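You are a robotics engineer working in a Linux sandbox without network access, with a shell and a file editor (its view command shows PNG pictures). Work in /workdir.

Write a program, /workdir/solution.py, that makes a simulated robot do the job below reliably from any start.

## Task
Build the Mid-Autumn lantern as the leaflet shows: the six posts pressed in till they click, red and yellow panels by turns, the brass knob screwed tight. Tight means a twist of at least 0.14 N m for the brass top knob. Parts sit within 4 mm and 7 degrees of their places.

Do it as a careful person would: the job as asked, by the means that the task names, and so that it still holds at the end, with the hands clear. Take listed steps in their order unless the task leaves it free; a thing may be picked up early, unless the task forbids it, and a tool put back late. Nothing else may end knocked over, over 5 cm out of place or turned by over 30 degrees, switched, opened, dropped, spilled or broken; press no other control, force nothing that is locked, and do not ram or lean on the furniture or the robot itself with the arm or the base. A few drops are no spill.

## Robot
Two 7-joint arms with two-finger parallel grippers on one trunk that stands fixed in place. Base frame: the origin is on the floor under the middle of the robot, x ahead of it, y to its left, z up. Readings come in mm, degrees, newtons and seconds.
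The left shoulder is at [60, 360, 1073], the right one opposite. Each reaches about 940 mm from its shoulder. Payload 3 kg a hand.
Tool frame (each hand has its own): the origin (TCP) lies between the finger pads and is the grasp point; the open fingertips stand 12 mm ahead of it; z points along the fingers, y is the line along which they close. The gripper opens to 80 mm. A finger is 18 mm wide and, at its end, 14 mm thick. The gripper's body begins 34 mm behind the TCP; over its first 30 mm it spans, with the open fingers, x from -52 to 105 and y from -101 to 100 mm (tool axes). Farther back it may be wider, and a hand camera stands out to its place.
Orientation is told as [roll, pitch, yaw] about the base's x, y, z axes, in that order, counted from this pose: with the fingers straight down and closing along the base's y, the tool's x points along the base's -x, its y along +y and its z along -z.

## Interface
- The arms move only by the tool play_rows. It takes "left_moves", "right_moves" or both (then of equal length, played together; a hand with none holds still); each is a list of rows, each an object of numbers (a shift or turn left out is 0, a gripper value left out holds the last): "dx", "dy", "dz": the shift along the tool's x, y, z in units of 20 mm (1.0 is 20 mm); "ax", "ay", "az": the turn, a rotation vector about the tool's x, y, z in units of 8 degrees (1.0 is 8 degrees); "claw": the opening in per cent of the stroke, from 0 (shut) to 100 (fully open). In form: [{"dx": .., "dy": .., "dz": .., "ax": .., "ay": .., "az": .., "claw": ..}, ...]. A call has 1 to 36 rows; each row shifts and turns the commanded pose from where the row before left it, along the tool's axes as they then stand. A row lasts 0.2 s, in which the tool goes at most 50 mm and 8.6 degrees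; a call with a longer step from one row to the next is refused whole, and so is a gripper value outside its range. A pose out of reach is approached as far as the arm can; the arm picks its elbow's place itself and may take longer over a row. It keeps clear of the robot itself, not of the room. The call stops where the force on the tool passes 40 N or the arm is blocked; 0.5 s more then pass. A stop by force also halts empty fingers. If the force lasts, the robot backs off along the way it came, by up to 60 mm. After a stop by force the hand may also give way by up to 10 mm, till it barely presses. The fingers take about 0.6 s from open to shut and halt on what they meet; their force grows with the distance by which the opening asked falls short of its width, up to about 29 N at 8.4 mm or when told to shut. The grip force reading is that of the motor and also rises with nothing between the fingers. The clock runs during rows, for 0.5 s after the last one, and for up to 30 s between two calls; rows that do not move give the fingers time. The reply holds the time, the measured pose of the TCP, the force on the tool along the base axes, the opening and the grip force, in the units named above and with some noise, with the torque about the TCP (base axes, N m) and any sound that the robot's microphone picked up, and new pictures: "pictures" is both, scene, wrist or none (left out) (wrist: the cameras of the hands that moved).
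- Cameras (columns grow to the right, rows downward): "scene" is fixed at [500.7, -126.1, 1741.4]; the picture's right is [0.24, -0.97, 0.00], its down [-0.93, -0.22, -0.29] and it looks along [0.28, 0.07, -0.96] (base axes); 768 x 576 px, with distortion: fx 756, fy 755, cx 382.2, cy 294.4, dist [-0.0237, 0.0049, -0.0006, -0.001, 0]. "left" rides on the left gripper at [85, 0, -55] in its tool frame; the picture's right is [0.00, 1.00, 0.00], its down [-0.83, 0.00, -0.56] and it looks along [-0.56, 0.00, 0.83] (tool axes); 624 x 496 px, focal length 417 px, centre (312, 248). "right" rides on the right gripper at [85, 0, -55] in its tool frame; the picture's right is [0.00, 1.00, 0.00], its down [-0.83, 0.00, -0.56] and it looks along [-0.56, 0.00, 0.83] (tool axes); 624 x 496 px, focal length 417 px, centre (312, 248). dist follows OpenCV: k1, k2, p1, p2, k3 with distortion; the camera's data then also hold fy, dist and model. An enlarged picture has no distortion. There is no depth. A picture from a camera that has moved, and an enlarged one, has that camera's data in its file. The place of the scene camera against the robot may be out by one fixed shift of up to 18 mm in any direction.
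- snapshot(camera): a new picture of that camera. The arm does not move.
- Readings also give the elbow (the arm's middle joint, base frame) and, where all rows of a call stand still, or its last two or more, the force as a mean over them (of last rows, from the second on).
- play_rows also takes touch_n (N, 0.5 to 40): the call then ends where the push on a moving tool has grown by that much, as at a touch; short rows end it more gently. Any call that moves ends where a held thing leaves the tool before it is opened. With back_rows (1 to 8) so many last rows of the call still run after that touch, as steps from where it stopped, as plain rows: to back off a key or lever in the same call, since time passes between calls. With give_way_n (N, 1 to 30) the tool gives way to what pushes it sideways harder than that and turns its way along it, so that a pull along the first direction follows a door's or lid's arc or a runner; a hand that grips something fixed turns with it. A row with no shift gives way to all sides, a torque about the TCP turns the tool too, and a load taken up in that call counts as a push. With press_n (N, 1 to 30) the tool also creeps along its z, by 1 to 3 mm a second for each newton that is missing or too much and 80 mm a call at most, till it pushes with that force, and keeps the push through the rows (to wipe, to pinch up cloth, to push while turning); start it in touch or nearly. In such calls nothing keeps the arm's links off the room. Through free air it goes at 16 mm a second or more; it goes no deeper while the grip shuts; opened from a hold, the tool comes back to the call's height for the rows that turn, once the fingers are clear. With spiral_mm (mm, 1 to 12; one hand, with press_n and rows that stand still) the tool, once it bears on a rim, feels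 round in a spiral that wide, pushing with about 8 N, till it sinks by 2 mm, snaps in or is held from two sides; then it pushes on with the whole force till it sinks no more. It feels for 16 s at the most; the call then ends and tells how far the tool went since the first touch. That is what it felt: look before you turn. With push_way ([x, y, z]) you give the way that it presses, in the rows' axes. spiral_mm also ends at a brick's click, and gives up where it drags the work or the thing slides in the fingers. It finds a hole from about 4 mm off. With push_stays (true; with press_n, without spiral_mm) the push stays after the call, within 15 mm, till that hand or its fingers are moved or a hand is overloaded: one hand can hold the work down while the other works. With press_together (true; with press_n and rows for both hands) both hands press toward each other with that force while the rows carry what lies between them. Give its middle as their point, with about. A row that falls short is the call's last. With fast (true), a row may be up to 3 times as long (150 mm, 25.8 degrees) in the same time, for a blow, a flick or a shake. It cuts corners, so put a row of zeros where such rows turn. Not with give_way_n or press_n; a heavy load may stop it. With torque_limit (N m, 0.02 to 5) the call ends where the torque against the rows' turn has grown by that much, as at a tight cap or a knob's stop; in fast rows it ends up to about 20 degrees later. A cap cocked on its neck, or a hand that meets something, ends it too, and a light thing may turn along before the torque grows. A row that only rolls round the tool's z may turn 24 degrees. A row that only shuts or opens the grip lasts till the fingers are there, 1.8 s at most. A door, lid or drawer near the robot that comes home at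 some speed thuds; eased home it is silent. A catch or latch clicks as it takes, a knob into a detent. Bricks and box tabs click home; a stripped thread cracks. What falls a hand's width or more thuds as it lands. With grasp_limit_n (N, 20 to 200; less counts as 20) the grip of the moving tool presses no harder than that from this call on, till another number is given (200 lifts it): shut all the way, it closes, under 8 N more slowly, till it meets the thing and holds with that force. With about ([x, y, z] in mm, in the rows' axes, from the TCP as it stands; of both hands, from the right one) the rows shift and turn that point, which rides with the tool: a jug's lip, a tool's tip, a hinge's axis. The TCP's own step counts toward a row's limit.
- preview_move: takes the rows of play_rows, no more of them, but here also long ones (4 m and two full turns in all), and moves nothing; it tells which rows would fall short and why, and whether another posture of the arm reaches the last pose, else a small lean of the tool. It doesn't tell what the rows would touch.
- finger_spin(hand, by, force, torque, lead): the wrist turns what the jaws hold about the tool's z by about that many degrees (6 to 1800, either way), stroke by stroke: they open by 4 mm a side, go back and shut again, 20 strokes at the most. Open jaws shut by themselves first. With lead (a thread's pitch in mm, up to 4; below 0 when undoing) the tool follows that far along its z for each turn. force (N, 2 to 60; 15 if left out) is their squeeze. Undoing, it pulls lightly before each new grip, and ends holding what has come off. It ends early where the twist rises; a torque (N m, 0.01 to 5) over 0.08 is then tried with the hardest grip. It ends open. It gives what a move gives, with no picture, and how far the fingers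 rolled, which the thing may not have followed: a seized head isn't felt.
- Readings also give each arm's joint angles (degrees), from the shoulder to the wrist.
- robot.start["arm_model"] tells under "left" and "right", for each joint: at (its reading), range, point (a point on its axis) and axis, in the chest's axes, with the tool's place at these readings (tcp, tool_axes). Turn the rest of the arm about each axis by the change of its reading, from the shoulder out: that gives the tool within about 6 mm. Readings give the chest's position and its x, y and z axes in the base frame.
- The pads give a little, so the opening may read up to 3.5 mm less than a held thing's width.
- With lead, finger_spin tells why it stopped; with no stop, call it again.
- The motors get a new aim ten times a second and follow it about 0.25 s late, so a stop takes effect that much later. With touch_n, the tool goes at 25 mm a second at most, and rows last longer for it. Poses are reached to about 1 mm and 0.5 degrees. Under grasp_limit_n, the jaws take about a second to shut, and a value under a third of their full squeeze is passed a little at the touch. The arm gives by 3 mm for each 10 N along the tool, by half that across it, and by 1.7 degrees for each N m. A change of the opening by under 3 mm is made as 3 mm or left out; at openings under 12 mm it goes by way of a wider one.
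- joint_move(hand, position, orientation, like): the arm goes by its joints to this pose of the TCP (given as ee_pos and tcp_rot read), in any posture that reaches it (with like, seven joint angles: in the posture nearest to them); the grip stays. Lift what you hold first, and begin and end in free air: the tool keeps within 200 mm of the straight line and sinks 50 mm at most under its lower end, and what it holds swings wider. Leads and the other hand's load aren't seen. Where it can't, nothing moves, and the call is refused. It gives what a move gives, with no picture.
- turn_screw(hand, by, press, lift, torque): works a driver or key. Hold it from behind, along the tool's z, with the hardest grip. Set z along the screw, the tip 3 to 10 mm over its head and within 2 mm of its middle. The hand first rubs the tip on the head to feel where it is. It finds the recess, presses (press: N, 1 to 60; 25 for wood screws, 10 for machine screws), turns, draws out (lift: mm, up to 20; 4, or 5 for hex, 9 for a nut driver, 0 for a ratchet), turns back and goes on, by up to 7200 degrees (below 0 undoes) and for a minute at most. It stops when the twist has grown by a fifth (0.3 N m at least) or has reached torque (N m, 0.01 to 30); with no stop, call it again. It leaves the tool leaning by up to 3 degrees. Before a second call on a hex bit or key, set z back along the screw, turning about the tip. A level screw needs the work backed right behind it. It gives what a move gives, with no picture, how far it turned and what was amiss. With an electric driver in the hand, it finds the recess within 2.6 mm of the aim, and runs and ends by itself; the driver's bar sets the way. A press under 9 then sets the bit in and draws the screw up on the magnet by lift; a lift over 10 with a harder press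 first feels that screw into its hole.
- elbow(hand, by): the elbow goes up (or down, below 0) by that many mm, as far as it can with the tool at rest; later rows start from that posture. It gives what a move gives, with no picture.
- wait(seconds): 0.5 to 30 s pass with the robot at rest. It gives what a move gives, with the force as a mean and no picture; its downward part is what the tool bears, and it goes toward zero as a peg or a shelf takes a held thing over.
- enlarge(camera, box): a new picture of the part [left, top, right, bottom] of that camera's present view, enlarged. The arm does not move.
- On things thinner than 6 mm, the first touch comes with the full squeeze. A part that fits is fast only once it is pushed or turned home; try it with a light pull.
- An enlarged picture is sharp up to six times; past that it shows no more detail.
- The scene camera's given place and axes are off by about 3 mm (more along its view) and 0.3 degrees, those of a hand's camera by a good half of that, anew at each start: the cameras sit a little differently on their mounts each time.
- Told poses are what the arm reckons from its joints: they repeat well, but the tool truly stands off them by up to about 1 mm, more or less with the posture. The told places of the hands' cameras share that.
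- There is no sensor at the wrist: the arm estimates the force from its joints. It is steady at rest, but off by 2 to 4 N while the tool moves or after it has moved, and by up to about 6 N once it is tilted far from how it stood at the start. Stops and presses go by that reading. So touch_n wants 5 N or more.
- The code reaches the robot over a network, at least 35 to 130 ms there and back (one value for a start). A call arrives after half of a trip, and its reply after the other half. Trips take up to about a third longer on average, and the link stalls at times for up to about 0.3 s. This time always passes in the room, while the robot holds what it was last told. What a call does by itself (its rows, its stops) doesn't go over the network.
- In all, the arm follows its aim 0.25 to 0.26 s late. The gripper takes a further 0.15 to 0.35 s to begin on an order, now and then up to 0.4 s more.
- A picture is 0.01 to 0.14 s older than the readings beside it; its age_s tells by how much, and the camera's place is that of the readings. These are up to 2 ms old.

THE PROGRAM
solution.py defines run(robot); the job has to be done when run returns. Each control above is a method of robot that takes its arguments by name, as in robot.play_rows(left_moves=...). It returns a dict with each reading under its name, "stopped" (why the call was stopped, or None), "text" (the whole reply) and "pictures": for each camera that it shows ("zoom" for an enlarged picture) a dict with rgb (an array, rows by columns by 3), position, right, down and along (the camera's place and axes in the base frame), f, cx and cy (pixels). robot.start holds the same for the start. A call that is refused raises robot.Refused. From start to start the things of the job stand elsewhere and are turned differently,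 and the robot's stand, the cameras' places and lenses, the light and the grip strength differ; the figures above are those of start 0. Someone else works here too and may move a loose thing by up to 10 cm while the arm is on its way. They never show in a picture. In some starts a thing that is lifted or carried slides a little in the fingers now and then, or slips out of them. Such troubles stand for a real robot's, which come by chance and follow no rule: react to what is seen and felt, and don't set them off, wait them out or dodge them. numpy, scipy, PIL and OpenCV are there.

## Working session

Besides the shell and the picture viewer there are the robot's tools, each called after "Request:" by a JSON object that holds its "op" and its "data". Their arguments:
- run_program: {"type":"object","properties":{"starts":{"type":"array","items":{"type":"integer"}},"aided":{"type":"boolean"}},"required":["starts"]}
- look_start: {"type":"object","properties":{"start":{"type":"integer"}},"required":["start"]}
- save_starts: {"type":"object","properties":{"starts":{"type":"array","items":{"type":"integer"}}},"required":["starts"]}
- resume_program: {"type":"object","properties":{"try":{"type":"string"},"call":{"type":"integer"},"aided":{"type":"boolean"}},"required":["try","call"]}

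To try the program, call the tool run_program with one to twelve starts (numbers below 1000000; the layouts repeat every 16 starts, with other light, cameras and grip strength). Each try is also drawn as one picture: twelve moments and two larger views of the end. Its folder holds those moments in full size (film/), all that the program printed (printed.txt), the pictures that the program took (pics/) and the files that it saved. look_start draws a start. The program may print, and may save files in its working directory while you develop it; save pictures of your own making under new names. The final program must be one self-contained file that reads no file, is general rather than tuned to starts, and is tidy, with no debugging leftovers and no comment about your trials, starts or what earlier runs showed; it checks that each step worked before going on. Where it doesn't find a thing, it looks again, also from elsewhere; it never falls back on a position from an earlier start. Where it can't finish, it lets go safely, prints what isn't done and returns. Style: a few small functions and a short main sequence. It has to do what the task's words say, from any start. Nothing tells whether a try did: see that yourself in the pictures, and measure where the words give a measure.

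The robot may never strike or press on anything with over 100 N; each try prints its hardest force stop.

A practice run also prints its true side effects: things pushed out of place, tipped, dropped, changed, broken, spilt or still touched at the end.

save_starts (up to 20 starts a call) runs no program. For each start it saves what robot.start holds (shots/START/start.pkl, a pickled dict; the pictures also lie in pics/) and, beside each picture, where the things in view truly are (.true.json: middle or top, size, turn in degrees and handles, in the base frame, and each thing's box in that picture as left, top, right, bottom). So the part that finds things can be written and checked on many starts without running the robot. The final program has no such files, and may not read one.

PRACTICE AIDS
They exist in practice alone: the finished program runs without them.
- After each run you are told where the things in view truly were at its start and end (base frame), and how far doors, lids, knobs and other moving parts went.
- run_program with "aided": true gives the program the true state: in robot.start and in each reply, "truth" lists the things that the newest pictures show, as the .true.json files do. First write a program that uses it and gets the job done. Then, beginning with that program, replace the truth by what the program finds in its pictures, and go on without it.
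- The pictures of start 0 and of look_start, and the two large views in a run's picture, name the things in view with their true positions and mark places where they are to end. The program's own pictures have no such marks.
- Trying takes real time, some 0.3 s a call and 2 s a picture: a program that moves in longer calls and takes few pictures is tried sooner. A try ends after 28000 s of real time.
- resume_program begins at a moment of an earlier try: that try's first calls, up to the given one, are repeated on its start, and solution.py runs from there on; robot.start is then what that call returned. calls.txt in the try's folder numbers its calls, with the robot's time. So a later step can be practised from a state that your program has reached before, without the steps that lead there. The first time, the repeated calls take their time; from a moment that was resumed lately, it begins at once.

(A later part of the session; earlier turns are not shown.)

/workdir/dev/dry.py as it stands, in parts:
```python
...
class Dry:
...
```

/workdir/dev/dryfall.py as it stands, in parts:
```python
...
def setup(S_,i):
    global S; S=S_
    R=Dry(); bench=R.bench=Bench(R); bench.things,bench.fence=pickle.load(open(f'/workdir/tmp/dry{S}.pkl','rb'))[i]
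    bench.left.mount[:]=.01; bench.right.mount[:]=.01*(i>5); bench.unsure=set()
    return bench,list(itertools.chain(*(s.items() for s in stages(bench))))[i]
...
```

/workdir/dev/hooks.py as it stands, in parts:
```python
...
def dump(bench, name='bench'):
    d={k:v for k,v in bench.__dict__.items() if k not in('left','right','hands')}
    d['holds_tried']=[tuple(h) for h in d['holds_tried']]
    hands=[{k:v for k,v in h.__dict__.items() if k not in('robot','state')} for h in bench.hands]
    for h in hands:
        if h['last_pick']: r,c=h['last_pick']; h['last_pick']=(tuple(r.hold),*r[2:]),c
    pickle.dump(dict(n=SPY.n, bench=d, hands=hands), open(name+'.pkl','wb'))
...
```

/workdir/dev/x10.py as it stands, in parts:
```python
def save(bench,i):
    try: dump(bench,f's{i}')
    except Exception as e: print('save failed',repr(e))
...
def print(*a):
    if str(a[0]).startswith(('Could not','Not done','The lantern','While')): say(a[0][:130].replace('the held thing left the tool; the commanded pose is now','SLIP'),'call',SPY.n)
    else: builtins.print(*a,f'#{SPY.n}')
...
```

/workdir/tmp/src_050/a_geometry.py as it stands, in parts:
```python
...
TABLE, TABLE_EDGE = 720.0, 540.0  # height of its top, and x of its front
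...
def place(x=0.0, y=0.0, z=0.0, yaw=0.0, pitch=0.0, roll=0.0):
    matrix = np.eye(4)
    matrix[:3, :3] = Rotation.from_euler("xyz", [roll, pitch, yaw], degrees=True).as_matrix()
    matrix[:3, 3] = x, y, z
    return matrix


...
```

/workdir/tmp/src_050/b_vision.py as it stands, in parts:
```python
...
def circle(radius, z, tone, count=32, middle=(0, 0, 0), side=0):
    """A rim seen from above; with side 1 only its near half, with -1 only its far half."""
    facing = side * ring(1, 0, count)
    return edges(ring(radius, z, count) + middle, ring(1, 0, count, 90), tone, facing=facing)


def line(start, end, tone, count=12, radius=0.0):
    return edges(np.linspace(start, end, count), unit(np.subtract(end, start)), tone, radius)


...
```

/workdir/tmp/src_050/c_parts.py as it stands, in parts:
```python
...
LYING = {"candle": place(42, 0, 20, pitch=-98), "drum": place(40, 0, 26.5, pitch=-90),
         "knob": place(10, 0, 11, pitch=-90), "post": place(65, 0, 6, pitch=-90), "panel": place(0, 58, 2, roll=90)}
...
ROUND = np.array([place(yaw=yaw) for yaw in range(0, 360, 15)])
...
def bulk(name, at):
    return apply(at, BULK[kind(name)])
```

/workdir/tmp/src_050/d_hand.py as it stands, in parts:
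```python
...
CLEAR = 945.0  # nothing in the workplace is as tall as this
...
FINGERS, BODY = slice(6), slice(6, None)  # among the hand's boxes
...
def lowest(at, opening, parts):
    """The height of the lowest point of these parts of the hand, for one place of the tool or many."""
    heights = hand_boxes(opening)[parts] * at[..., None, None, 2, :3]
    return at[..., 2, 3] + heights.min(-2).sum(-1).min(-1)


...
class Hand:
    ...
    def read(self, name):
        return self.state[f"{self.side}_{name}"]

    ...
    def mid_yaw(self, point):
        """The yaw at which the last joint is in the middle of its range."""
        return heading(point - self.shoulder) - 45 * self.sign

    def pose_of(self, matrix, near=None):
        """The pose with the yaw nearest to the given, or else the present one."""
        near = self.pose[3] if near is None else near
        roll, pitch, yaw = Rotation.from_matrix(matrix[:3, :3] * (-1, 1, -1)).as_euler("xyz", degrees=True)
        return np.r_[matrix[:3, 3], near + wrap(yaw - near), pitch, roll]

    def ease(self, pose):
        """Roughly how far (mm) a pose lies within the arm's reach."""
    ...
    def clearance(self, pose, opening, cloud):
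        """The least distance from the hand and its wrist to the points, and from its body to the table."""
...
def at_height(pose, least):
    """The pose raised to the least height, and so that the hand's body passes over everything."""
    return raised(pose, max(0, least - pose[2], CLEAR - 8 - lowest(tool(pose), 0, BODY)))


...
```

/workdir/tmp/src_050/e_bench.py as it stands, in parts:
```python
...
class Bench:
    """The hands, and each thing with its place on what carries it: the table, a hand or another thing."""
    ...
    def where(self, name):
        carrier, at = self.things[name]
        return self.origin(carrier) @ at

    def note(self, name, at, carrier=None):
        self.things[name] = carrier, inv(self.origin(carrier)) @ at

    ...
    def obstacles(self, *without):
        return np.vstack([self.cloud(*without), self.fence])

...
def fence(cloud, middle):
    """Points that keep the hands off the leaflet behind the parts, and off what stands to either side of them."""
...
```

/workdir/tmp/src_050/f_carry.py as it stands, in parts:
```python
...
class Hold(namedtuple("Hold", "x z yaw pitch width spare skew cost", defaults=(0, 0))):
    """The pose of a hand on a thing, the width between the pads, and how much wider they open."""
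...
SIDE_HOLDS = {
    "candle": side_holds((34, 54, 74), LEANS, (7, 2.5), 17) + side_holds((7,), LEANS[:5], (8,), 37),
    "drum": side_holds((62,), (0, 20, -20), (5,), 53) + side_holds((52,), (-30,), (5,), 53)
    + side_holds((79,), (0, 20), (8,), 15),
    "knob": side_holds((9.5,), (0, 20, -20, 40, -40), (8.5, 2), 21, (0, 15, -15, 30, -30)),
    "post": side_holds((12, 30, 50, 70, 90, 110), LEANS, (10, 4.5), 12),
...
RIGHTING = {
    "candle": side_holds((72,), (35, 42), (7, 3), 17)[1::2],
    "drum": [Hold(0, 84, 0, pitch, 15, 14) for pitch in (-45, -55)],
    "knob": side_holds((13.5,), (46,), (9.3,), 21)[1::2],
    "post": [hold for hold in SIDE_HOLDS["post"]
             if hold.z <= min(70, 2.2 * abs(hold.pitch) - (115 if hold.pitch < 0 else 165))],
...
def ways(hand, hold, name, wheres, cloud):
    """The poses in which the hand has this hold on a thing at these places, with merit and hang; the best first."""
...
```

```bash
cd /workdir && tail -22 /tmp/bash_jobs.1000/e8f063874357/stdout; cat dev/dry.py | cut -c1-260
```

```text
# The turns after which a part looks the same.
ROUND = np.array([place(yaw=yaw) for yaw in range(0, 360, 15)])
TURNS = {"base": [place()], "frame": ROUND[::4],
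         "panel": [turn @ end for turn in ROUND[::12] for end in (place(), place(z=116, pitch=180))]}


def kind(name):
    return name.rstrip("0123456789 ")


def bulk(name, at):
    return apply(at, BULK[kind(name)])
[knL90 knL-44 knL0 37s] [knL70 knL-44 knL0 25s] [knL-90 knL-44 knL0 38s] [knL90 knL-44 knL0 39s] [knL-44 knL0 2s] [knL-44 knL0 3s] [knL-44 knL0 2s] [knL70 knL-44 knL0 10s] [knL-90 knL-44 knL0 63s] [knR-44 knL0 1s] [knL-110 knL-44 knL0 26s] [knL-44 knL0 3s] [knL-44 knL0 3s] [knL90 knR-44 knL0 46s] [knL-44 knL0 3s] [knL-44 knL0 3s] 2 knob [ 775. -101.] 39 base -40.0  TROUBLE ther  1 s
[knL-44 knL0 3s] [knL-44 knL0 4s] [knL-44 knL0 3s] [knL-44 knL0 3s] [knL-44 knL0 3s] [knL-44 knL0 3s] [knR-44 knL0 2s] [knL90 knL-44 knL0 50s] 4 knob [742.  93.] 284 base -0.0 knL-44 TROUBLE ther  3 s
[knL-44 knL0 3s] [knL-44 knL0 3s] [knL-90 knL-44 knL0 46s] [knL-44 knL0 2s] [knL-90 knR-44 knL0 37s] [knL90 knL-44 knL0 54s] [knL-44 knL0 2s] 5 knob [682.  79.] 322 base -10.0  TROUBLE ther  2 s
[knL-44 knL0 2s] [knL-44 knL0 2s] [knR-44 knL0 1s] [knL90 knL-44 knL0 40s] [knL-90 knL-44 knL0 41s] [knL-44 knL0 4s] [knR-44 knL0 4s] 6 knob [619.  41.] 86 base -100.0 knL-90 knL-44 knL0   clear 1.4 [ 628.  137.  737. -120.   46.   -0.] 31 s
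[knL-44 knL0 3s] [knL-44 knL0 3s] [knL-44 knL0 3s] [knL-110 knL-44 knL0 22s] [knL-44 knL0 3s] [knL-44 knL0 3s] 
 knob 45 of 48

real	11m27.591s
user	11m20.799s
sys	0m6.606s
# dry.py [layouts] : runs the whole job without a simulator: planning, reach and clearance along every row
exec(open('/workdir/dev/load.py').read()); exec(open('/workdir/src/z_main.py').read())
import time,io,contextlib,traceback,copy
LAY=pickle.load(open('/workdir/tmp/layouts.pkl','rb'))
class Dry:
    class Refused(Exception): pass
    def __init__(s):
        s.start=dict(FakeRobot.start); s.st=dict(s.start,stopped=None,heard='snap',text='',left_wrist_force=[0,0,0],right_wrist_force=[0,0,0])
        s.M={h:tool([480,y,1080,0,0]) for h,y in(('left',450),('right',-450))}; s.rows=0; s.calls=0; s.worst=(99,); s.ease=(999,); s.target=()
    def preview_move(s,**k): return dict(text='')
    def play_rows(s,**k):
        h='left' if 'left_moves' in k else 'right'; hand=getattr(s.bench,h); s.calls+=1
        held=[n for n,(c,_) in s.bench.things.items() if c==h]
        cloud=np.vstack([s.bench.cloud(*held,*s.target),apply(s.M[s.bench.other(hand).side],np.vstack([box(a,b,12) for a,b in hand_boxes(20)]))])
        for r in k[h+'_moves']:
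            s.rows+=1; g=lambda *n:np.array([r.get(a,0) for a in n]); D=np.eye(4); D[:3,3]=g('dx','dy','dz')*20; D[:3,:3]=Rotation.from_rotvec(g('ax','ay','az')*8,degrees=True).as_matrix()
            assert norm(g('ax','ay','az'))*8<8.6 or len(r)==1 and 'az' in r,r
            s.M[h]=s.M[h]@D
            if 'claw' in r: s.st[h+'_gripper_width']=r['claw']*.8 or s.width
            if 'dx' in r:
                p=hand.pose_of(s.M[h],hand.mid_yaw(s.M[h][:3,3])); s.ease=min(s.ease,(round(hand.ease(p)),tuple(p.round())))
                s.worst=min(s.worst,(round(hand.clearance(p,s.st[h+'_gripper_width'],cloud),1),tuple(p.round())))
        M=s.M[h]@np.diag([-1,1,-1,1]); s.st[h+'_ee_pos']=M[:3,3].copy(); s.st[h+'_tcp_rot']=rpy(M)
        hand.heard='snap'; return dict(s.st)
_plan=plan
def plan(bench,name,*a,**k):
    r=_plan(bench,name,*a,**k); R=r.hand.robot; R.width=r.hold.width; R.target=(name,); return r
def measure(bench,hand,name): return 1.0
def screw_tight(bench,hand): pass
def locate(bench,name,guess):
    if tilt(guess)<20: guess=place(*guess[:2,3],720)
    bench.note(name,guess); bench.unsure.discard(name); return True
def find_all(bench):
    bench.things,bench.fence=dict(LAY[S][0],rod=('base',place())),LAY[S][1]
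    bench.things['knob']=None,bench.things.pop('lying knob')[1]@place(-9.5,0,11,pitch=90)
    cloud=bench.cloud(); middle=bench.where('base')[1,3]
    back, right, left = cloud[:, 0].max() + 12, min(cloud[:, 1].min() - 30, middle - 430), max(cloud[:, 1].max() + 30, middle + 450)
    bench.fence = np.vstack([grid(back, np.arange(right, left, 12), np.arange(TABLE, 1000, 12)),
                             grid(np.arange(TABLE_EDGE, back, 12), (right, left), TABLE - 10),
                             grid(np.arange(TABLE_EDGE + 190, back, 12), (right, left), np.arange(TABLE, TABLE + 90, 12))])
Hand.close_up=lambda *a,**k:None
def fit_mount(views,name,at,mount): mount[:]=.01; return at,1.0
def do(bench,label,step,*args):
    R=bench.left.robot; buf=io.StringIO(); R.worst=(99,); R.ease=(999,); t=time.time(); err=''
    try:
        with contextlib.redirect_stdout(buf): step(bench,*args)
    except Trouble as e: err=f'TROUBLE {e}'
    plans=[l for l in buf.getvalue().splitlines() if l.startswith('plan')]
    short=' '.join(re.match(r'plan (\w+)',l)[1][:2]+re.search('left|right',l)[0][0].upper()+l.split('[')[1].split()[3].rstrip('.') for l in plans)
    if verbose: print(label,*plans,sep='\n    ')
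    warn=(f' clear {R.worst[0]} {np.array(R.worst[1])}' if R.worst[0]<2 else '')+(f' ease {R.ease[0]} {np.array(R.ease[1])}' if R.ease[0]<0 else '')
    return err,short,warn,round(time.time()-t)
verbose='-v' in sys.argv
if __name__=='__main__':
  for S in [int(a) for a in sys.argv[1:] if a!='-v'] or range(16):
    R=Dry(); bench=R.bench=Bench(R); t=time.time(); out=[]; snaps={}
    for i,(label,step) in enumerate(itertools.chain(*(s.items() for s in stages(bench)))):
        snaps[i]=copy.deepcopy((bench.things,bench.fence))
        err,short,warn,_=do(bench,label,*step)
        if err or warn: print('  ',S,label,err,warn)
        if i in(2,3,4,20): out.append(short)
        if err: break
    pickle.dump(snaps,open(f'/workdir/tmp/dry{S}.pkl','wb'))
    print(S,'base',bench.where('base')[:2,3],'|'.join(out),'calls',R.calls,round(time.time()-t),'s',flush=True)
```

```bash
cd /workdir && ls runs/050_start104/*.pkl | grep -v '/v0' | tr '\n' ' '; cat > dev/k104.py <<'E'
import sys; __name__='x'; exec(open('/workdir/dev/dry.py').read())
d=pickle.load(open('runs/050_start104/st675.pkl','rb')); b=d['bench']
R=Dry(); bench=R.bench=Bench(R); bench.things,bench.fence=b['things'],b['fence']; bench.left.mount[:]=.01; bench.right.mount[:]=.01; bench.unsure=set()
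at=bench.where('knob'); print(at, bench.where('base')[:3,3], bench.fence[:,0].max())
cloud=bench.obstacles('knob')
for skew in (45,-45,60,-60,90,-90):
  for x in (3.5,-3.5):
    hold=Hold(x,16 if abs(skew)==90 else 10,0,90,32,14,skew,6)
    for hand in bench.hands:
        w=ways(hand,hold,'knob',[at],cloud); print(skew,x,hand.side,[(round(a,1),p.round()) for a,_,p in w[:2]])
E
python dev/k104.py
```

```text
runs/050_start104/s0.pkl runs/050_start104/s1.pkl runs/050_start104/s10.pkl runs/050_start104/s11.pkl runs/050_start104/s12.pkl runs/050_start104/s13.pkl runs/050_start104/s14.pkl runs/050_start104/s15.pkl runs/050_start104/s16.pkl runs/050_start104/s17.pkl runs/050_start104/s18.pkl runs/050_start104/s19.pkl runs/050_start104/s2.pkl runs/050_start104/s20.pkl runs/050_start104/s3.pkl runs/050_start104/s4.pkl runs/050_start104/s5.pkl runs/050_start104/s6.pkl runs/050_start104/s7.pkl runs/050_start104/s8.pkl runs/050_start104/s9.pkl runs/050_start104/sr617.pkl runs/050_start104/sr675.pkl runs/050_start104/sr689.pkl runs/050_start104/st566.pkl runs/050_start104/st628.pkl runs/050_start104/st675.pkl [[  0.     0.64  -0.77 717.2 ]
 [ -0.     0.77   0.64  71.75]
 [  1.     0.     0.   731.  ]
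 [  0.     0.     0.     1.  ]] [632.8    0.64 719.79] 907.1957780411444
45 3.5 left []
45 3.5 right []
45 -3.5 left []
45 -3.5 right []
-45 3.5 left []
-45 3.5 right []
-45 -3.5 left []
-45 -3.5 right []
60 3.5 left []
60 3.5 right []
60 -3.5 left []
60 -3.5 right []
-60 3.5 left []
-60 3.5 right []
-60 -3.5 left []
-60 -3.5 right []
90 3.5 left []
90 3.5 right []
90 -3.5 left []
90 -3.5 right []
-90 3.5 left []
-90 3.5 right []
-90 -3.5 left []
-90 -3.5 right []
```

```bash
cd /workdir && cat >> dev/k104.py <<'E'
print()
for skew,x in itertools.product((90,-90),(3.5,)):
    hold=Hold(x,16,0,90,32,14,skew,6)
    for T in ROUND:
        M=at@T@hold.matrix
        if M[2,2]<-0.3:
            out=[]
            for hand in bench.hands:
                p=hand.pose_of(M,hand.mid_yaw(M[:3,3])); out.append((hand.side,p.round(),round(hand.ease(p)),round(hand.ease(at_height(p,CLEAR+15))),round(hand.clearance(p,46,cloud),1),round(hand.clearance(p,46,bench.cloud('knob')),1)))
            print(skew,round(lowest(M,46,FINGERS)-TABLE,1),*out)
E
python dev/k104.py | tail -24
```

```text
90 -3.5 right []
-90 3.5 left []
-90 3.5 right []
-90 -3.5 left []
-90 -3.5 right []

90 2.5 ('left', array([705.,  82., 734.,  50.,   0.,   0.]), 77, 84, -13.8, -13.8) ('right', array([705.,  82., 734.,  50.,   0.,   0.]), -1, 5, -34.3, -34.3)
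90 0.5 ('left', array([706.,  83., 734.,  50.,  15.,   0.]), 60, 66, -10.8, -10.8) ('right', array([706.,  83., 734.,  50.,  15.,   0.]), -53, -52, -10.8, -10.8)
90 -0.9 ('left', array([706.,  83., 734.,  50.,  30.,   0.]), 37, 47, -11.8, -11.8) ('right', array([706.,  83., 734.,  50.,  30.,   0.]), -110, -109, -11.8, -11.8)
90 -1.4 ('left', array([707.,  84., 733.,  50.,  45.,   0.]), 9, 27, 0.0, 0.0) ('right', array([707.,  84., 733.,  50.,  45.,   0.]), -168, -162, 0.0, 0.0)
90 -1.0 ('left', array([707.,  84., 733.,  50.,  60.,  -0.]), -20, 9, -9.8, -9.8) ('right', array([707.,  84., 733.,  50.,  60.,  -0.]), -222, -209, -9.8, -9.8)
90 -1.0 ('left', array([703.,  80., 733.,  50., -60.,   0.]), 77, 119, -51.6, -51.6) ('right', array([703.,  80., 733.,  50., -60.,   0.]), -43, 53, -50.9, -50.9)
90 -1.4 ('left', array([703.,  80., 733.,  50., -45.,   0.]), 88, 116, -51.9, -51.9) ('right', array([703.,  80., 733.,  50., -45.,   0.]), 23, 110, -52.0, -52.0)
90 -0.9 ('left', array([704.,  81., 734.,  50., -30.,   0.]), 91, 110, -46.4, -46.4) ('right', array([704.,  81., 734.,  50., -30.,   0.]), 69, 101, -51.9, -51.9)
90 0.5 ('left', array([704.,  81., 734.,  50., -15.,   0.]), 87, 99, -39.5, -39.5) ('right', array([704.,  81., 734.,  50., -15.,   0.]), 41, 57, -51.7, -51.7)
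-90 2.5 ('left', array([ 705.,   82.,  734., -130.,   -0.,    0.]), 77, 84, -13.8, -13.8) ('right', array([705.,  82., 734., 230.,  -0.,   0.]), -2, -2, -34.3, -34.3)
-90 0.5 ('left', array([ 706.,   83.,  734., -130.,  -15.,    0.]), 60, 66, -1.9, -1.9) ('right', array([706.,  83., 734., 230., -15.,   0.]), -53, -52, -1.9, -1.9)
-90 -0.9 ('left', array([ 706.,   83.,  734., -130.,  -30.,   -0.]), 37, 47, 3.9, 3.9) ('right', array([706.,  83., 734., 230., -30.,  -0.]), -110, -109, 3.9, 3.9)
-90 -1.4 ('left', array([ 707.,   84.,  733., -130.,  -45.,    0.]), 9, 26, -24.7, -24.7) ('right', array([707.,  84., 733., 230., -45.,   0.]), -168, -164, -24.7, -24.7)
-90 -1.0 ('left', array([ 707.,   84.,  733., -130.,  -60.,   -0.]), -20, 8, -50.9, -50.9) ('right', array([707.,  84., 733., 230., -60.,  -0.]), -222, -212, -50.9, -50.9)
-90 -1.0 ('left', array([ 703.,   80.,  733., -130.,   60.,    0.]), 77, 120, -51.6, -51.6) ('right', array([703.,  80., 733., 230.,  60.,   0.]), -43, 39, -42.2, -42.2)
-90 -1.4 ('left', array([ 703.,   80.,  733., -130.,   45.,   -0.]), 88, 117, -51.9, -51.9) ('right', array([703.,  80., 733., 230.,  45.,  -0.]), 23, 105, -52.0, -52.0)
-90 -0.9 ('left', array([ 704.,   81.,  734., -130.,   30.,    0.]), 91, 110, -46.4, -46.4) ('right', array([704.,  81., 734., 230.,  30.,   0.]), 69, 101, -51.9, -51.9)
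-90 0.5 ('left', array([ 704.,   81.,  734., -130.,   15.,   -0.]), 87, 99, -39.5, -39.5) ('right', array([704.,  81., 734., 230.,  15.,  -0.]), 41, 56, -51.7, -51.7)
```

```bash
cd /workdir && cat > dev/dryable.py <<'E'
# dryable.py kind count : share of fallen parts that can be gripped, with and without the lantern
import sys; A=sys.argv[1:]; sys.argv=sys.argv[:1]; exec(open('/workdir/dev/dryfall.py').read())
K,N=A[0],int(A[1]); res=[]; cases=[]
for S_ in range(16):
    rng=np.random.default_rng(S_)
    for n in range(N):
        i=dict(post=rng.integers(6,12),panel=rng.integers(12,18),knob=20)[K]
        bench,(label,step)=setup(S_,i); name=step[1] if K!='knob' else 'knob'; tree=KDTree(bench.obstacles(name)[:,:2])
        a,b=bench.where(name)[:2,3],bench.where('base')[:2,3]
        while True:
            p=a+(b-a)*rng.random()+rng.normal(size=2)*70; yaw=rng.random()*360; at=place(*p,720,yaw)@LYING[K]; P=bulk(name,at)
            if tree.query(P[:,:2])[0].min()>2 and p[0]>550 and p[1]>bench.fence[:,1].min()-30 and p[1]<bench.fence[:,1].max()+30 and p[0]<bench.fence[:,0].max() and min(norm(p-bench.where(k)[:2,3]) for k in('base','frame'))>70: break
        bench.note(name,at)
        ok=lambda *w: any(ways(h,hold,name,[at],c) for c in [bench.obstacles(name,*w)] for h in bench.hands for hold in SIDE_HOLDS[K]+RIGHTING[K])
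        r='ok' if ok() else 'lantern' if ok('base') else 'racks' if ok('post rack','panel rack') else 'both' if ok('base','post rack','panel rack') else 'other'
        res.append(r)
        if r!='ok': print(S_,i,name,p.round(),round(yaw),b.round(),r,flush=True); cases.append((S_,i,name,at,r))
pickle.dump(cases,open(f'/workdir/tmp/cases_{K}.pkl','wb'))
print(K,{r:res.count(r) for r in set(res)})
E
(timeout 560 python dev/dryable.py knob 6 > tmp/able_knob.txt 2>&1; timeout 400 python dev/dryable.py panel 4 > tmp/able_panel.txt 2>&1) & timeout 560 python dev/dryable.py post 4 > tmp/able_post.txt 2>&1; wait; tail -30 tmp/able_*.txt 2>/dev/null || for f in tmp/able_*.txt; do tail -30 $f; done
```

```text
0 20 knob [689. 107.] 337 [635.  30.] lantern
2 20 knob [589.  49.] 216 [635. -40.] lantern
5 20 knob [614.  92.] 19 [635. -10.] lantern
6 20 knob [679. -12.] 249 [ 635. -100.] lantern
9 20 knob [680.  47.] 133 [635. -40.] lantern
13 20 knob [761.  31.] 328 [635.  10.] lantern
14 20 knob [622.  -3.] 168 [ 635. -100.] lantern
15 20 knob [731. -13.] 89 [635. -50.] lantern
knob {'ok': 88, 'lantern': 8}
0 15 panel 3 [741. -76.] 116 [635.  30.] lantern
3 12 panel 0 [ 593. -249.] 237 [ 635. -100.] lantern
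5 16 panel 4 [ 565. -176.] 1 [635. -10.] racks
5 13 panel 1 [ 562. -141.] 173 [635. -10.] lantern
5 14 panel 2 [ 557. -182.] 180 [635. -10.] racks
5 16 panel 4 [769. -68.] 242 [635. -10.] lantern
6 13 panel 1 [747. -90.] 161 [ 635. -100.] lantern
7 15 panel 3 [ 617. -399.] 13 [ 635. -100.] racks
7 12 panel 0 [ 746. -213.] 315 [ 635. -100.] lantern
8 16 panel 4 [789. -68.] 33 [635.   0.] lantern
11 12 panel 0 [732. -43.] 20 [ 635. -100.] lantern
11 17 panel 5 [ 736. -388.] 10 [ 635. -100.] racks
12 14 panel 2 [739. -38.] 336 [635.   0.] lantern
12 12 panel 0 [717. -77.] 124 [635.   0.] lantern
13 17 panel 5 [764.  -3.] 328 [635.  10.] lantern
13 13 panel 1 [777. -31.] 40 [635.  10.] lantern
15 16 panel 4 [792.   6.] 102 [635. -50.] lantern
15 14 panel 2 [ 733. -281.] 6 [635. -50.] racks
panel {'lantern': 13, 'racks': 5, 'ok': 46}
2 11 post 5 [ 838. -115.] 276 [635. -40.] other
3 10 post 4 [ 600. -259.] 264 [ 635. -100.] racks
3 6 post 0 [ 824. -124.] 267 [ 635. -100.] other
3 7 post 1 [ 779. -114.] 254 [ 635. -100.] lantern
3 10 post 4 [ 791. -283.] 241 [ 635. -100.] racks
4 11 post 5 [ 901. -479.] 180 [635.  -0.] other
5 10 post 4 [ 717. -186.] 309 [635. -10.] racks
5 10 post 4 [738.  29.] 121 [635. -10.] lantern
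5 10 post 4 [736. -22.] 99 [635. -10.] lantern
6 8 post 2 [ 558. -299.] 243 [ 635. -100.] racks
6 11 post 5 [ 848. -103.] 226 [ 635. -100.] both
6 10 post 4 [ 633. -223.] 227 [ 635. -100.] lantern
8 6 post 0 [ 858. -185.] 286 [635.   0.] other
8 8 post 2 [792. -49.] 278 [635.   0.] lantern
9 8 post 2 [732. -90.] 263 [635. -40.] lantern
9 9 post 3 [ 848. -102.] 258 [635. -40.] other
10 10 post 4 [ 730. -171.] 185 [635. -90.] lantern
10 10 post 4 [749. -88.] 74 [635. -90.] lantern
11 8 post 2 [ 856. -341.] 88 [ 635. -100.] other
11 11 post 5 [ 749. -122.] 47 [ 635. -100.] lantern
12 9 post 3 [ 789. -228.] 280 [635.   0.] racks
12 10 post 4 [ 863. -140.] 117 [635.   0.] other
12 9 post 3 [775. -42.] 342 [635.   0.] lantern
13 11 post 5 [770.   3.] 328 [635.  10.] lantern
13 6 post 0 [ 717. -113.] 284 [635.  10.] lantern
13 9 post 3 [ 841. -126.] 255 [635.  10.] other
14 6 post 0 [ 751. -371.] 271 [ 635. -100.] racks
15 11 post 5 [836. -33.] 119 [635. -50.] lantern
15 7 post 1 [ 735. -234.] 242 [635. -50.] racks
post {'other': 8, 'both': 1, 'lantern': 14, 'racks': 10, 'ok': 31}
```

```bash
cd /workdir && for r in runs/04[0-9]_start* runs/050_start*; do n=$(grep -c "left the tool\|not between" $r/printed.txt); [ "$n" != 0 ] && echo "$r $(grep "left the tool\|not between" $r/printed.txt | sed 's/Could not \([^:]*\):.*/\1/' | tr '\n' ';') | $(tail -1 $r/printed.txt | cut -c1-50)"; done | tail -40
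```

```text
runs/042_start1 put on the candle;press in post 2;press in post 5;slide in panel 1;slide in panel 6; | The lantern is built. call 1798
runs/042_start11 put on the candle;bring the base within reach;press in post 1;press in post 5;slide in panel 3;slide in panel 4; | The lantern is built. call 1764
runs/042_start2 put on the drum;bring the base within reach;press in post 3;press in post 5;slide in panel 3;slide in panel 3;slide in panel 5;screw the knob tight;screw the knob tight; | The lantern is built. call 2030
runs/042_start4 put on the candle;press in post 3;press in post 4;slide in panel 2;slide in panel 6; | The lantern is built. call 2125
runs/042_start5 put on the drum;press in post 1;press in post 4;slide in panel 1;slide in panel 5;slide in panel 5; | The lantern is built. call 2674
runs/042_start8 put on the drum;bring the base within reach;press in post 2;press in post 3;press in post 5;slide in panel 2;slide in panel 5;slide in panel 5;screw the knob tight;screw the knob tight; | The lantern is built. call 1657
runs/043_start82 screw the knob tight; | The lantern is built. call 699
runs/043_start87 bring the base within reach; | The lantern is built. call 763
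runs/043_start89 screw the knob tight; | The lantern is built. call 732
runs/049_start100 bring the base within reach; | The lantern is built. call 735
runs/049_start101 put on the roof; | The lantern is built. call 757
runs/049_start103 press in post 2;slide in panel 1;screw the knob tight; | The lantern is built. call 1054
runs/049_start92 put on the drum; | 
runs/049_start96 slide in panel 6; | The lantern is built. call 1002
runs/049_start97 screw the knob tight; | The lantern is built. call 738
runs/050_start104 screw the knob tight;screw the knob tight; | Not done: screw the knob tight. call 691
runs/050_start106 bring the base within reach;bring the base within reach;screw the knob tight; | The lantern is built. call 890
runs/050_start107 put on the drum;bring the base within reach; | The lantern is built. call 848
```

```bash
cd /workdir && cat > dev/drawlay.py <<'E'
import sys; A=sys.argv[1:]; sys.argv=sys.argv[:1]; exec(open('/workdir/dev/dryfall.py').read())
def draw(bench,extra=()):
    im=np.full((220,560,3),255,'u1'); px=lambda p:(int(280-p[1]/2),int(210-(p[0]-520)/2))
    cv2.line(im,px((540,600)),px((540,-600)),(0,0,0)); cv2.line(im,px((540,0)),px((950,0)),(220,220,220))
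    for p in bench.fence: cv2.circle(im,px(p),1,(150,150,150),-1)
    for n in bench.things:
        c=dict(base=(200,0,0),frame=(255,120,120),roof=(0,160,0),knob=(0,0,255)).get(n,(200,160,40))
        for p in bulk(n,bench.where(n)): cv2.circle(im,px(p),1,c,-1)
    for P in extra:
        for p in P: cv2.circle(im,px(p),1,(160,0,200),-1)
    return im
if not A:
    ims=[draw(setup(s,8)[0]) for s in range(16)]+[np.zeros((220,560,3),'u1')]*2
    Image.fromarray(np.vstack([np.hstack(ims[i:i+3]) for i in range(0,18,3)])).save('tmp/m.png')
E
python dev/drawlay.py
```

```text
(no output)
```

View /workdir/tmp/m.png

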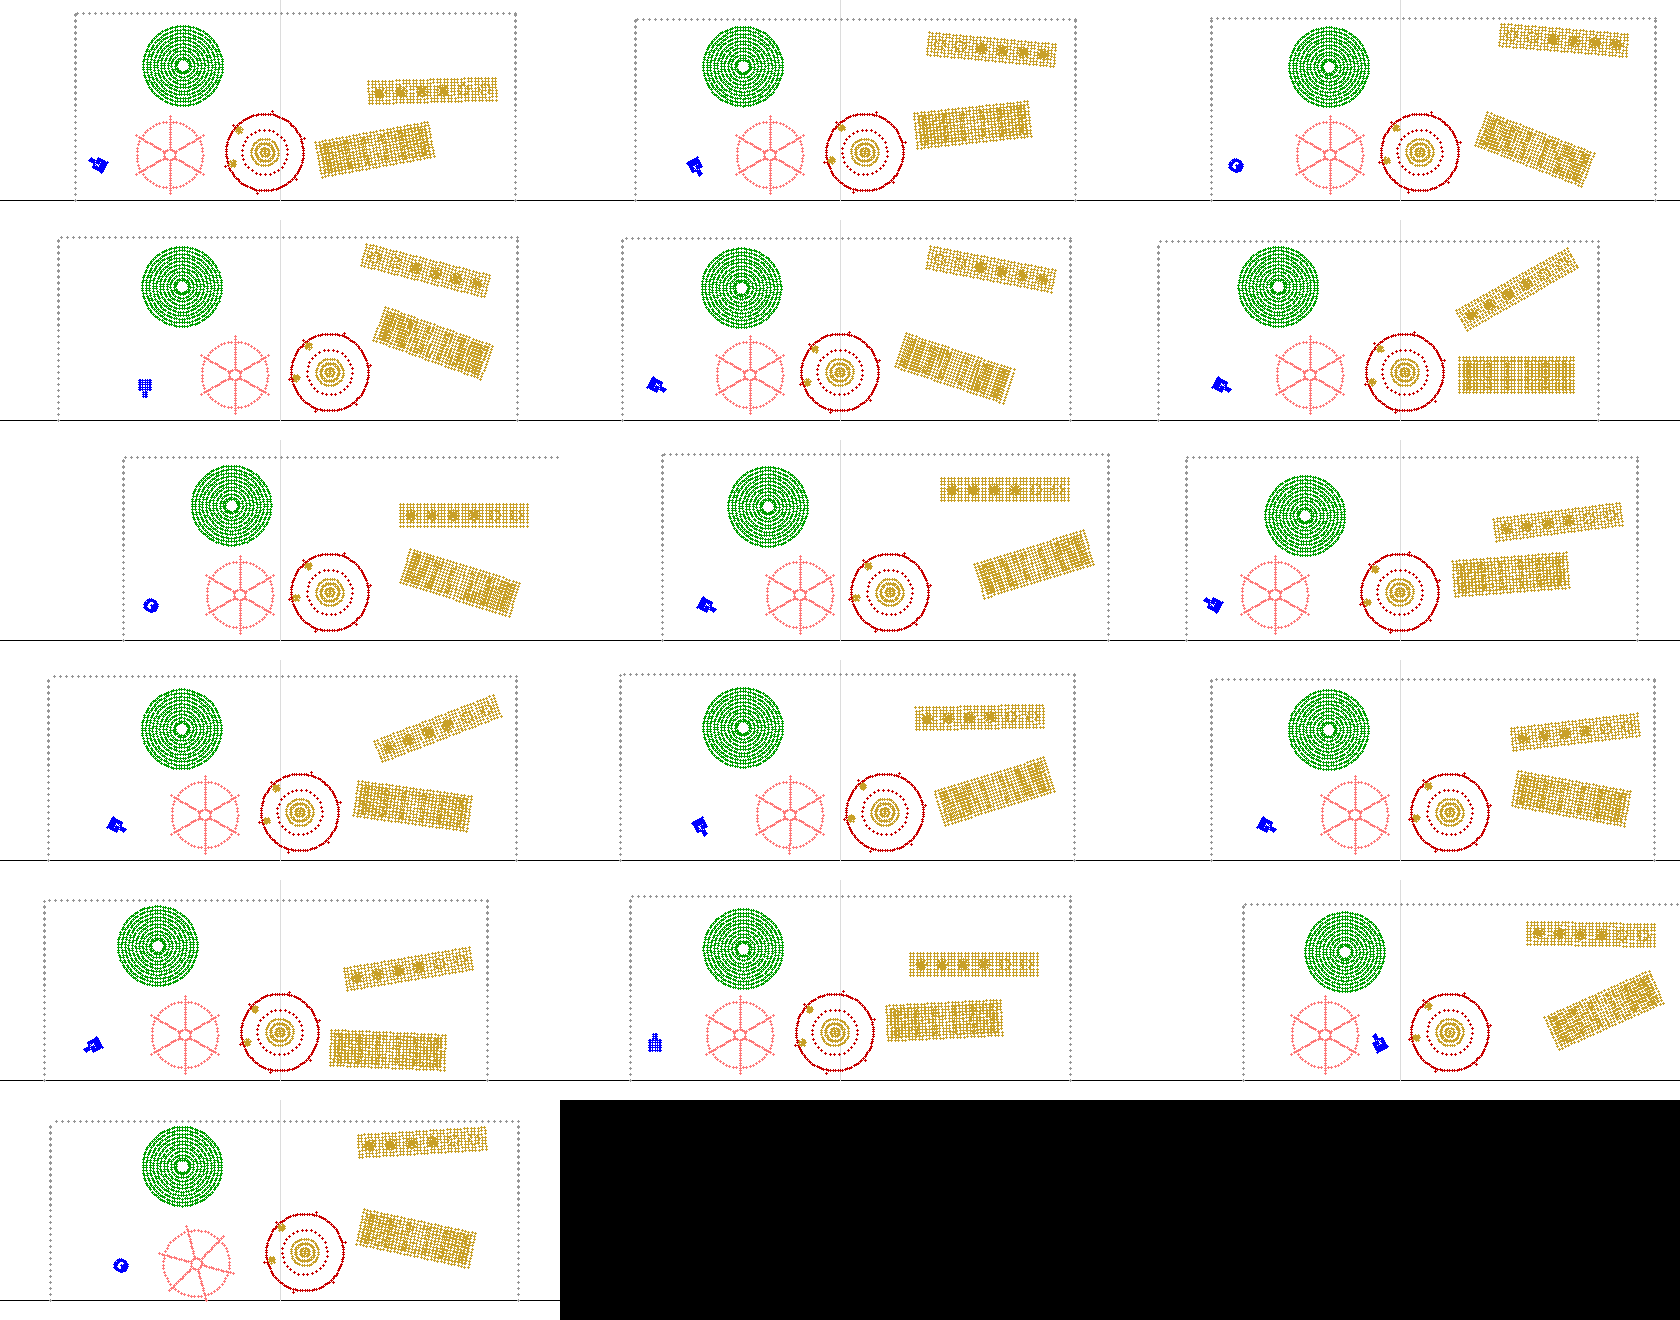

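```bash
cd /workdir && sed -n 1,88p src/c_parts.py; cat dev/sub.py; cat dev/x10.py | cut -c1-240
```

```text
# ---------------------------------------------------------------- what the parts look like

POST_SEATS = np.arange(-2.5, 3) * 42
PANEL_SEATS = np.arange(-2.5, 3) * 38

# name: (period of its yaw, [(colour, weight, points)]); a weight below 0 means "not this colour".
# The first mark holds at any yaw.
MARKS = {
    "base": (60, [("red", 1, np.vstack([ring(20, 17, 3), ring(42, 17)])),
                  ("brass", 1, np.vstack([ring(8, 0, 6) + c for c in ring(68, 29, 6)])),
                  ("red", -1, np.vstack([ring(100, 8, 6), ring(86, 8, 6, 30)]))]),
    "frame": (60, [("red", 0.3, ring(8, 14, 6)),
                   ("red", 2, np.vstack([ring(r, 7, 6) for r in (25, 45, 60)] + [ring(59, 7, 6, 30)])),
                   ("bare", 1, np.vstack([ring(38, 4, 6, 30), ring(76, 4, 6, 30)]))]),
    "roof": (1, [("green", 2, np.vstack([ring(73, 5, 17), ring(50, 16, 17)])),
                 ("brass", 0.5, ring(8, 42, 6)), ("green", -1, ring(86, 3, 17))]),
    "drum": (1, [("brass", 1.5, np.vstack([ring(13, 67, 7), ring(23, 67, 11)])),
                 ("brass", -1, ring(33, 67)), ("bare", -0.5, ring(18, 5, 6)), ("bare", 0.5, ring(42, 0))]),
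    "candle": (1, [("white", 1, np.vstack([ring(6, 84, 6), ring(15, 14, 7)])),
                   ("gold", 1, grid(0, 0, (30, 38, 46, 54))), ("gold", -1, ring(16, 14)),
                   ("bare", -1, ring(15, 14)), ("bare", 1, ring(28, 7))]),
    "knob": (1, [("gold", 1, np.vstack([ring(0, 11, 1), ring(6, 11, 6)])), ("bare", 1, ring(25, 8, 16))]),
    "post rack": (180, [("gold", 0.5, ring(16, 12, 6)),
                        ("gold", 1, grid((0, -17, 17), np.arange(-3, 4) * 40, 12)),
                        ("gold", 2, grid(0, POST_SEATS, (60, 90, 115, 128))),
                        ("gold", -2, grid(0, np.arange(-3, 4) * 42, (100, 125))),
                        ("gold", -1, grid((-30, 30), np.arange(-3, 4) * 45, 6))]),
    "panel rack": (180, [("bare", -0.5, ring(25, 12, 8)),
                         ("gold", 2, grid((-31, 31), np.arange(-3, 4) * 36, 12)),
                         ("bare", -1, grid((-20, 20), PANEL_SEATS, (60, 100))),
                         ("gold", 1, grid((-20, 0, 20), PANEL_SEATS, 121)),
                         ("bare", 1, grid((-41, 41), np.arange(-3, 4) * 36, 6)),
                         ("bare", 1, grid((-25, 0, 25), (-121, 121), 6))]),
}

# Tones: weights of red, green and blue.
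LIGHT, DARK, WARM, RED, GREEN, STEEL = np.array(
    [(0.4, 0.4, 0.2), (-0.4, -0.4, -0.2), (1.5, 0, -1.5), (1.5, -1.5, 0), (0, 1, 0), (0.5, -1.5, 1.5)])


def turned(model, at):
    rows = model.copy()
    rows[:, :3] = apply(at, model[:, :3])
    rows[:, 3:6], rows[:, 10:] = model[:, 3:6] @ at[:3, :3].T, model[:, 10:] @ at[:3, :3].T
    return rows


def six(model):
    return np.vstack([turned(model, place(yaw=angle)) for angle in SIXTHS])


def joint(x):
    """The dark line across a panel's top bar."""
    return np.vstack([line((x - 0.3, -1.3, 115.5), (x - 0.3, 1.3, 115.5), LIGHT, 6),
                      line((x + 0.3, 1.3, 115.5), (x + 0.3, -1.3, 115.5), LIGHT, 6)])


EDGES = {
    "base": six(circle(9.3, 29, GREEN, 20, (68, 0, 0))),
    "frame": np.vstack([six(np.vstack([circle(4, 8, -RED - LIGHT, 12, (68, 0, 0)),
                                       line((62, 20.5, 8), (48.8, 43.4, 8), RED, 8)])),
                        circle(3.2, 14, DARK, 24)]),
    "roof": np.vstack([circle(79, 3, -RED, 53), circle(3.2, 42, DARK, 20)]),
    "drum": np.vstack([circle(27, 67, LIGHT, 40), circle(3.05, 79, DARK)]),
    "candle": np.vstack([circle(9, 84, LIGHT), circle(3.05, 84, DARK), circle(19, 14, LIGHT, side=1)]),
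    "rod": np.vstack([rod(2.5, 197, 203, STEEL, 8), circle(2.2, 203.5, STEEL, 24, side=-1)]),
    "knob": np.vstack([circle(11, 18, WARM), circle(11, 0.3, WARM, 24, side=1), circle(1, 32, LIGHT, 12)]),
    "held knob": np.vstack([circle(11, 0.3, WARM + DARK, 48, side=1), circle(1, 32, WARM, 12, side=-1)]
                           + [rod(radius, z, z + 0.1, WARM, 1) for radius, z in ((4.1, 26), (3.1, 28), (2.1, 30))]),
    "post": np.vstack([rod(6, 25, 116, WARM, 16), rod(3.4, 122, 126, WARM, 3)] + [
        circle(6, node + edge, LIGHT * edge, 24, side=1) for node in (41, 83) for edge in (-0.8, 0.8)]),
    "panel": np.vstack([line((-22, -2, 115), (22, -2, 115), LIGHT, 8), line((22, 2, 115), (-22, 2, 115), LIGHT, 8),
                        joint(-20), joint(20)]),
    "held panel": np.vstack([line((-23.5, -2, 2), (-23.5, -2, 112), GREEN, 16),
                             line((-23.5, 2, 112), (-23.5, 2, 2), GREEN, 16),
                             line((-24, 1.3, 0.5), (-24, -1.3, 0.5), GREEN, 10), joint(-20)]),
}

# ---------------------------------------------------------------- the room that the parts take

def tube(radius, low, high):
    count = max(4, int(radius * 1.3))
    return np.vstack([ring(radius, z, count) for z in np.linspace(low, high, 2 + int((high - low) / 5))])


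def box(low, high, step=7):
    return grid(*(np.linspace(a, b, 2 + int((b - a) / step)) if a < b else a for a, b in zip(low, high)))
def sub(p,*pairs):
    p=p if '/' in p else __import__('glob').glob(f'/workdir/src/{p}*.py')[0]
    s=open(p).read()
    for a,b in pairs:
        assert s.count(a)==1,(p,s.count(a),a)
        s=s.replace(a,b)
    open(p,'w').write(s)

def save(bench,i):
    try: dump(bench,f's{i}')
    except Exception as e: print('save failed',repr(e))
import contextlib,sys,traceback,builtins
OUT=sys.stdout; FIRST=0; LAST=99; START=None; ONLY=None
def say(*a): builtins.print(*a); builtins.print(*a,file=OUT)
def print(*a):
    if str(a[0]).startswith(('Could not','Not done','The lantern','While')): say(a[0][:130].replace('the held thing left the tool; the commanded pose is now','SLIP'),'call',SPY.n)
    else: builtins.print(*a,f'#{SPY.n}')
_persist,_recover,_run,_Bench=persist,recover,run,Bench
def recover(bench): save(bench,f't{SPY.n}'); _recover(bench); save(bench,f'r{SPY.n}')
def before(bench,i): pass
def persist(bench,title,*a):
    i=list(itertools.chain(*stages(bench))).index(title)
    if not FIRST<=i<=LAST or ONLY and i not in ONLY: return True
    print('==',i,title,'call',SPY.n,'t',max(h.state['time'] for h in bench.hands)); save(bench,i); before(bench,i)
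    return _persist(bench,title,*a)
def job(bench):
    globals()['Bench']=lambda robot: bench
    with open('full.txt','w',buffering=1) as f, contextlib.redirect_stdout(f):
        try: _run(SPY)
        except Exception: say(traceback.format_exc()[-600:])
def run(robot): job(restore(robot,pickle.loads(START)) if START else Bench(Spy(robot)))
```

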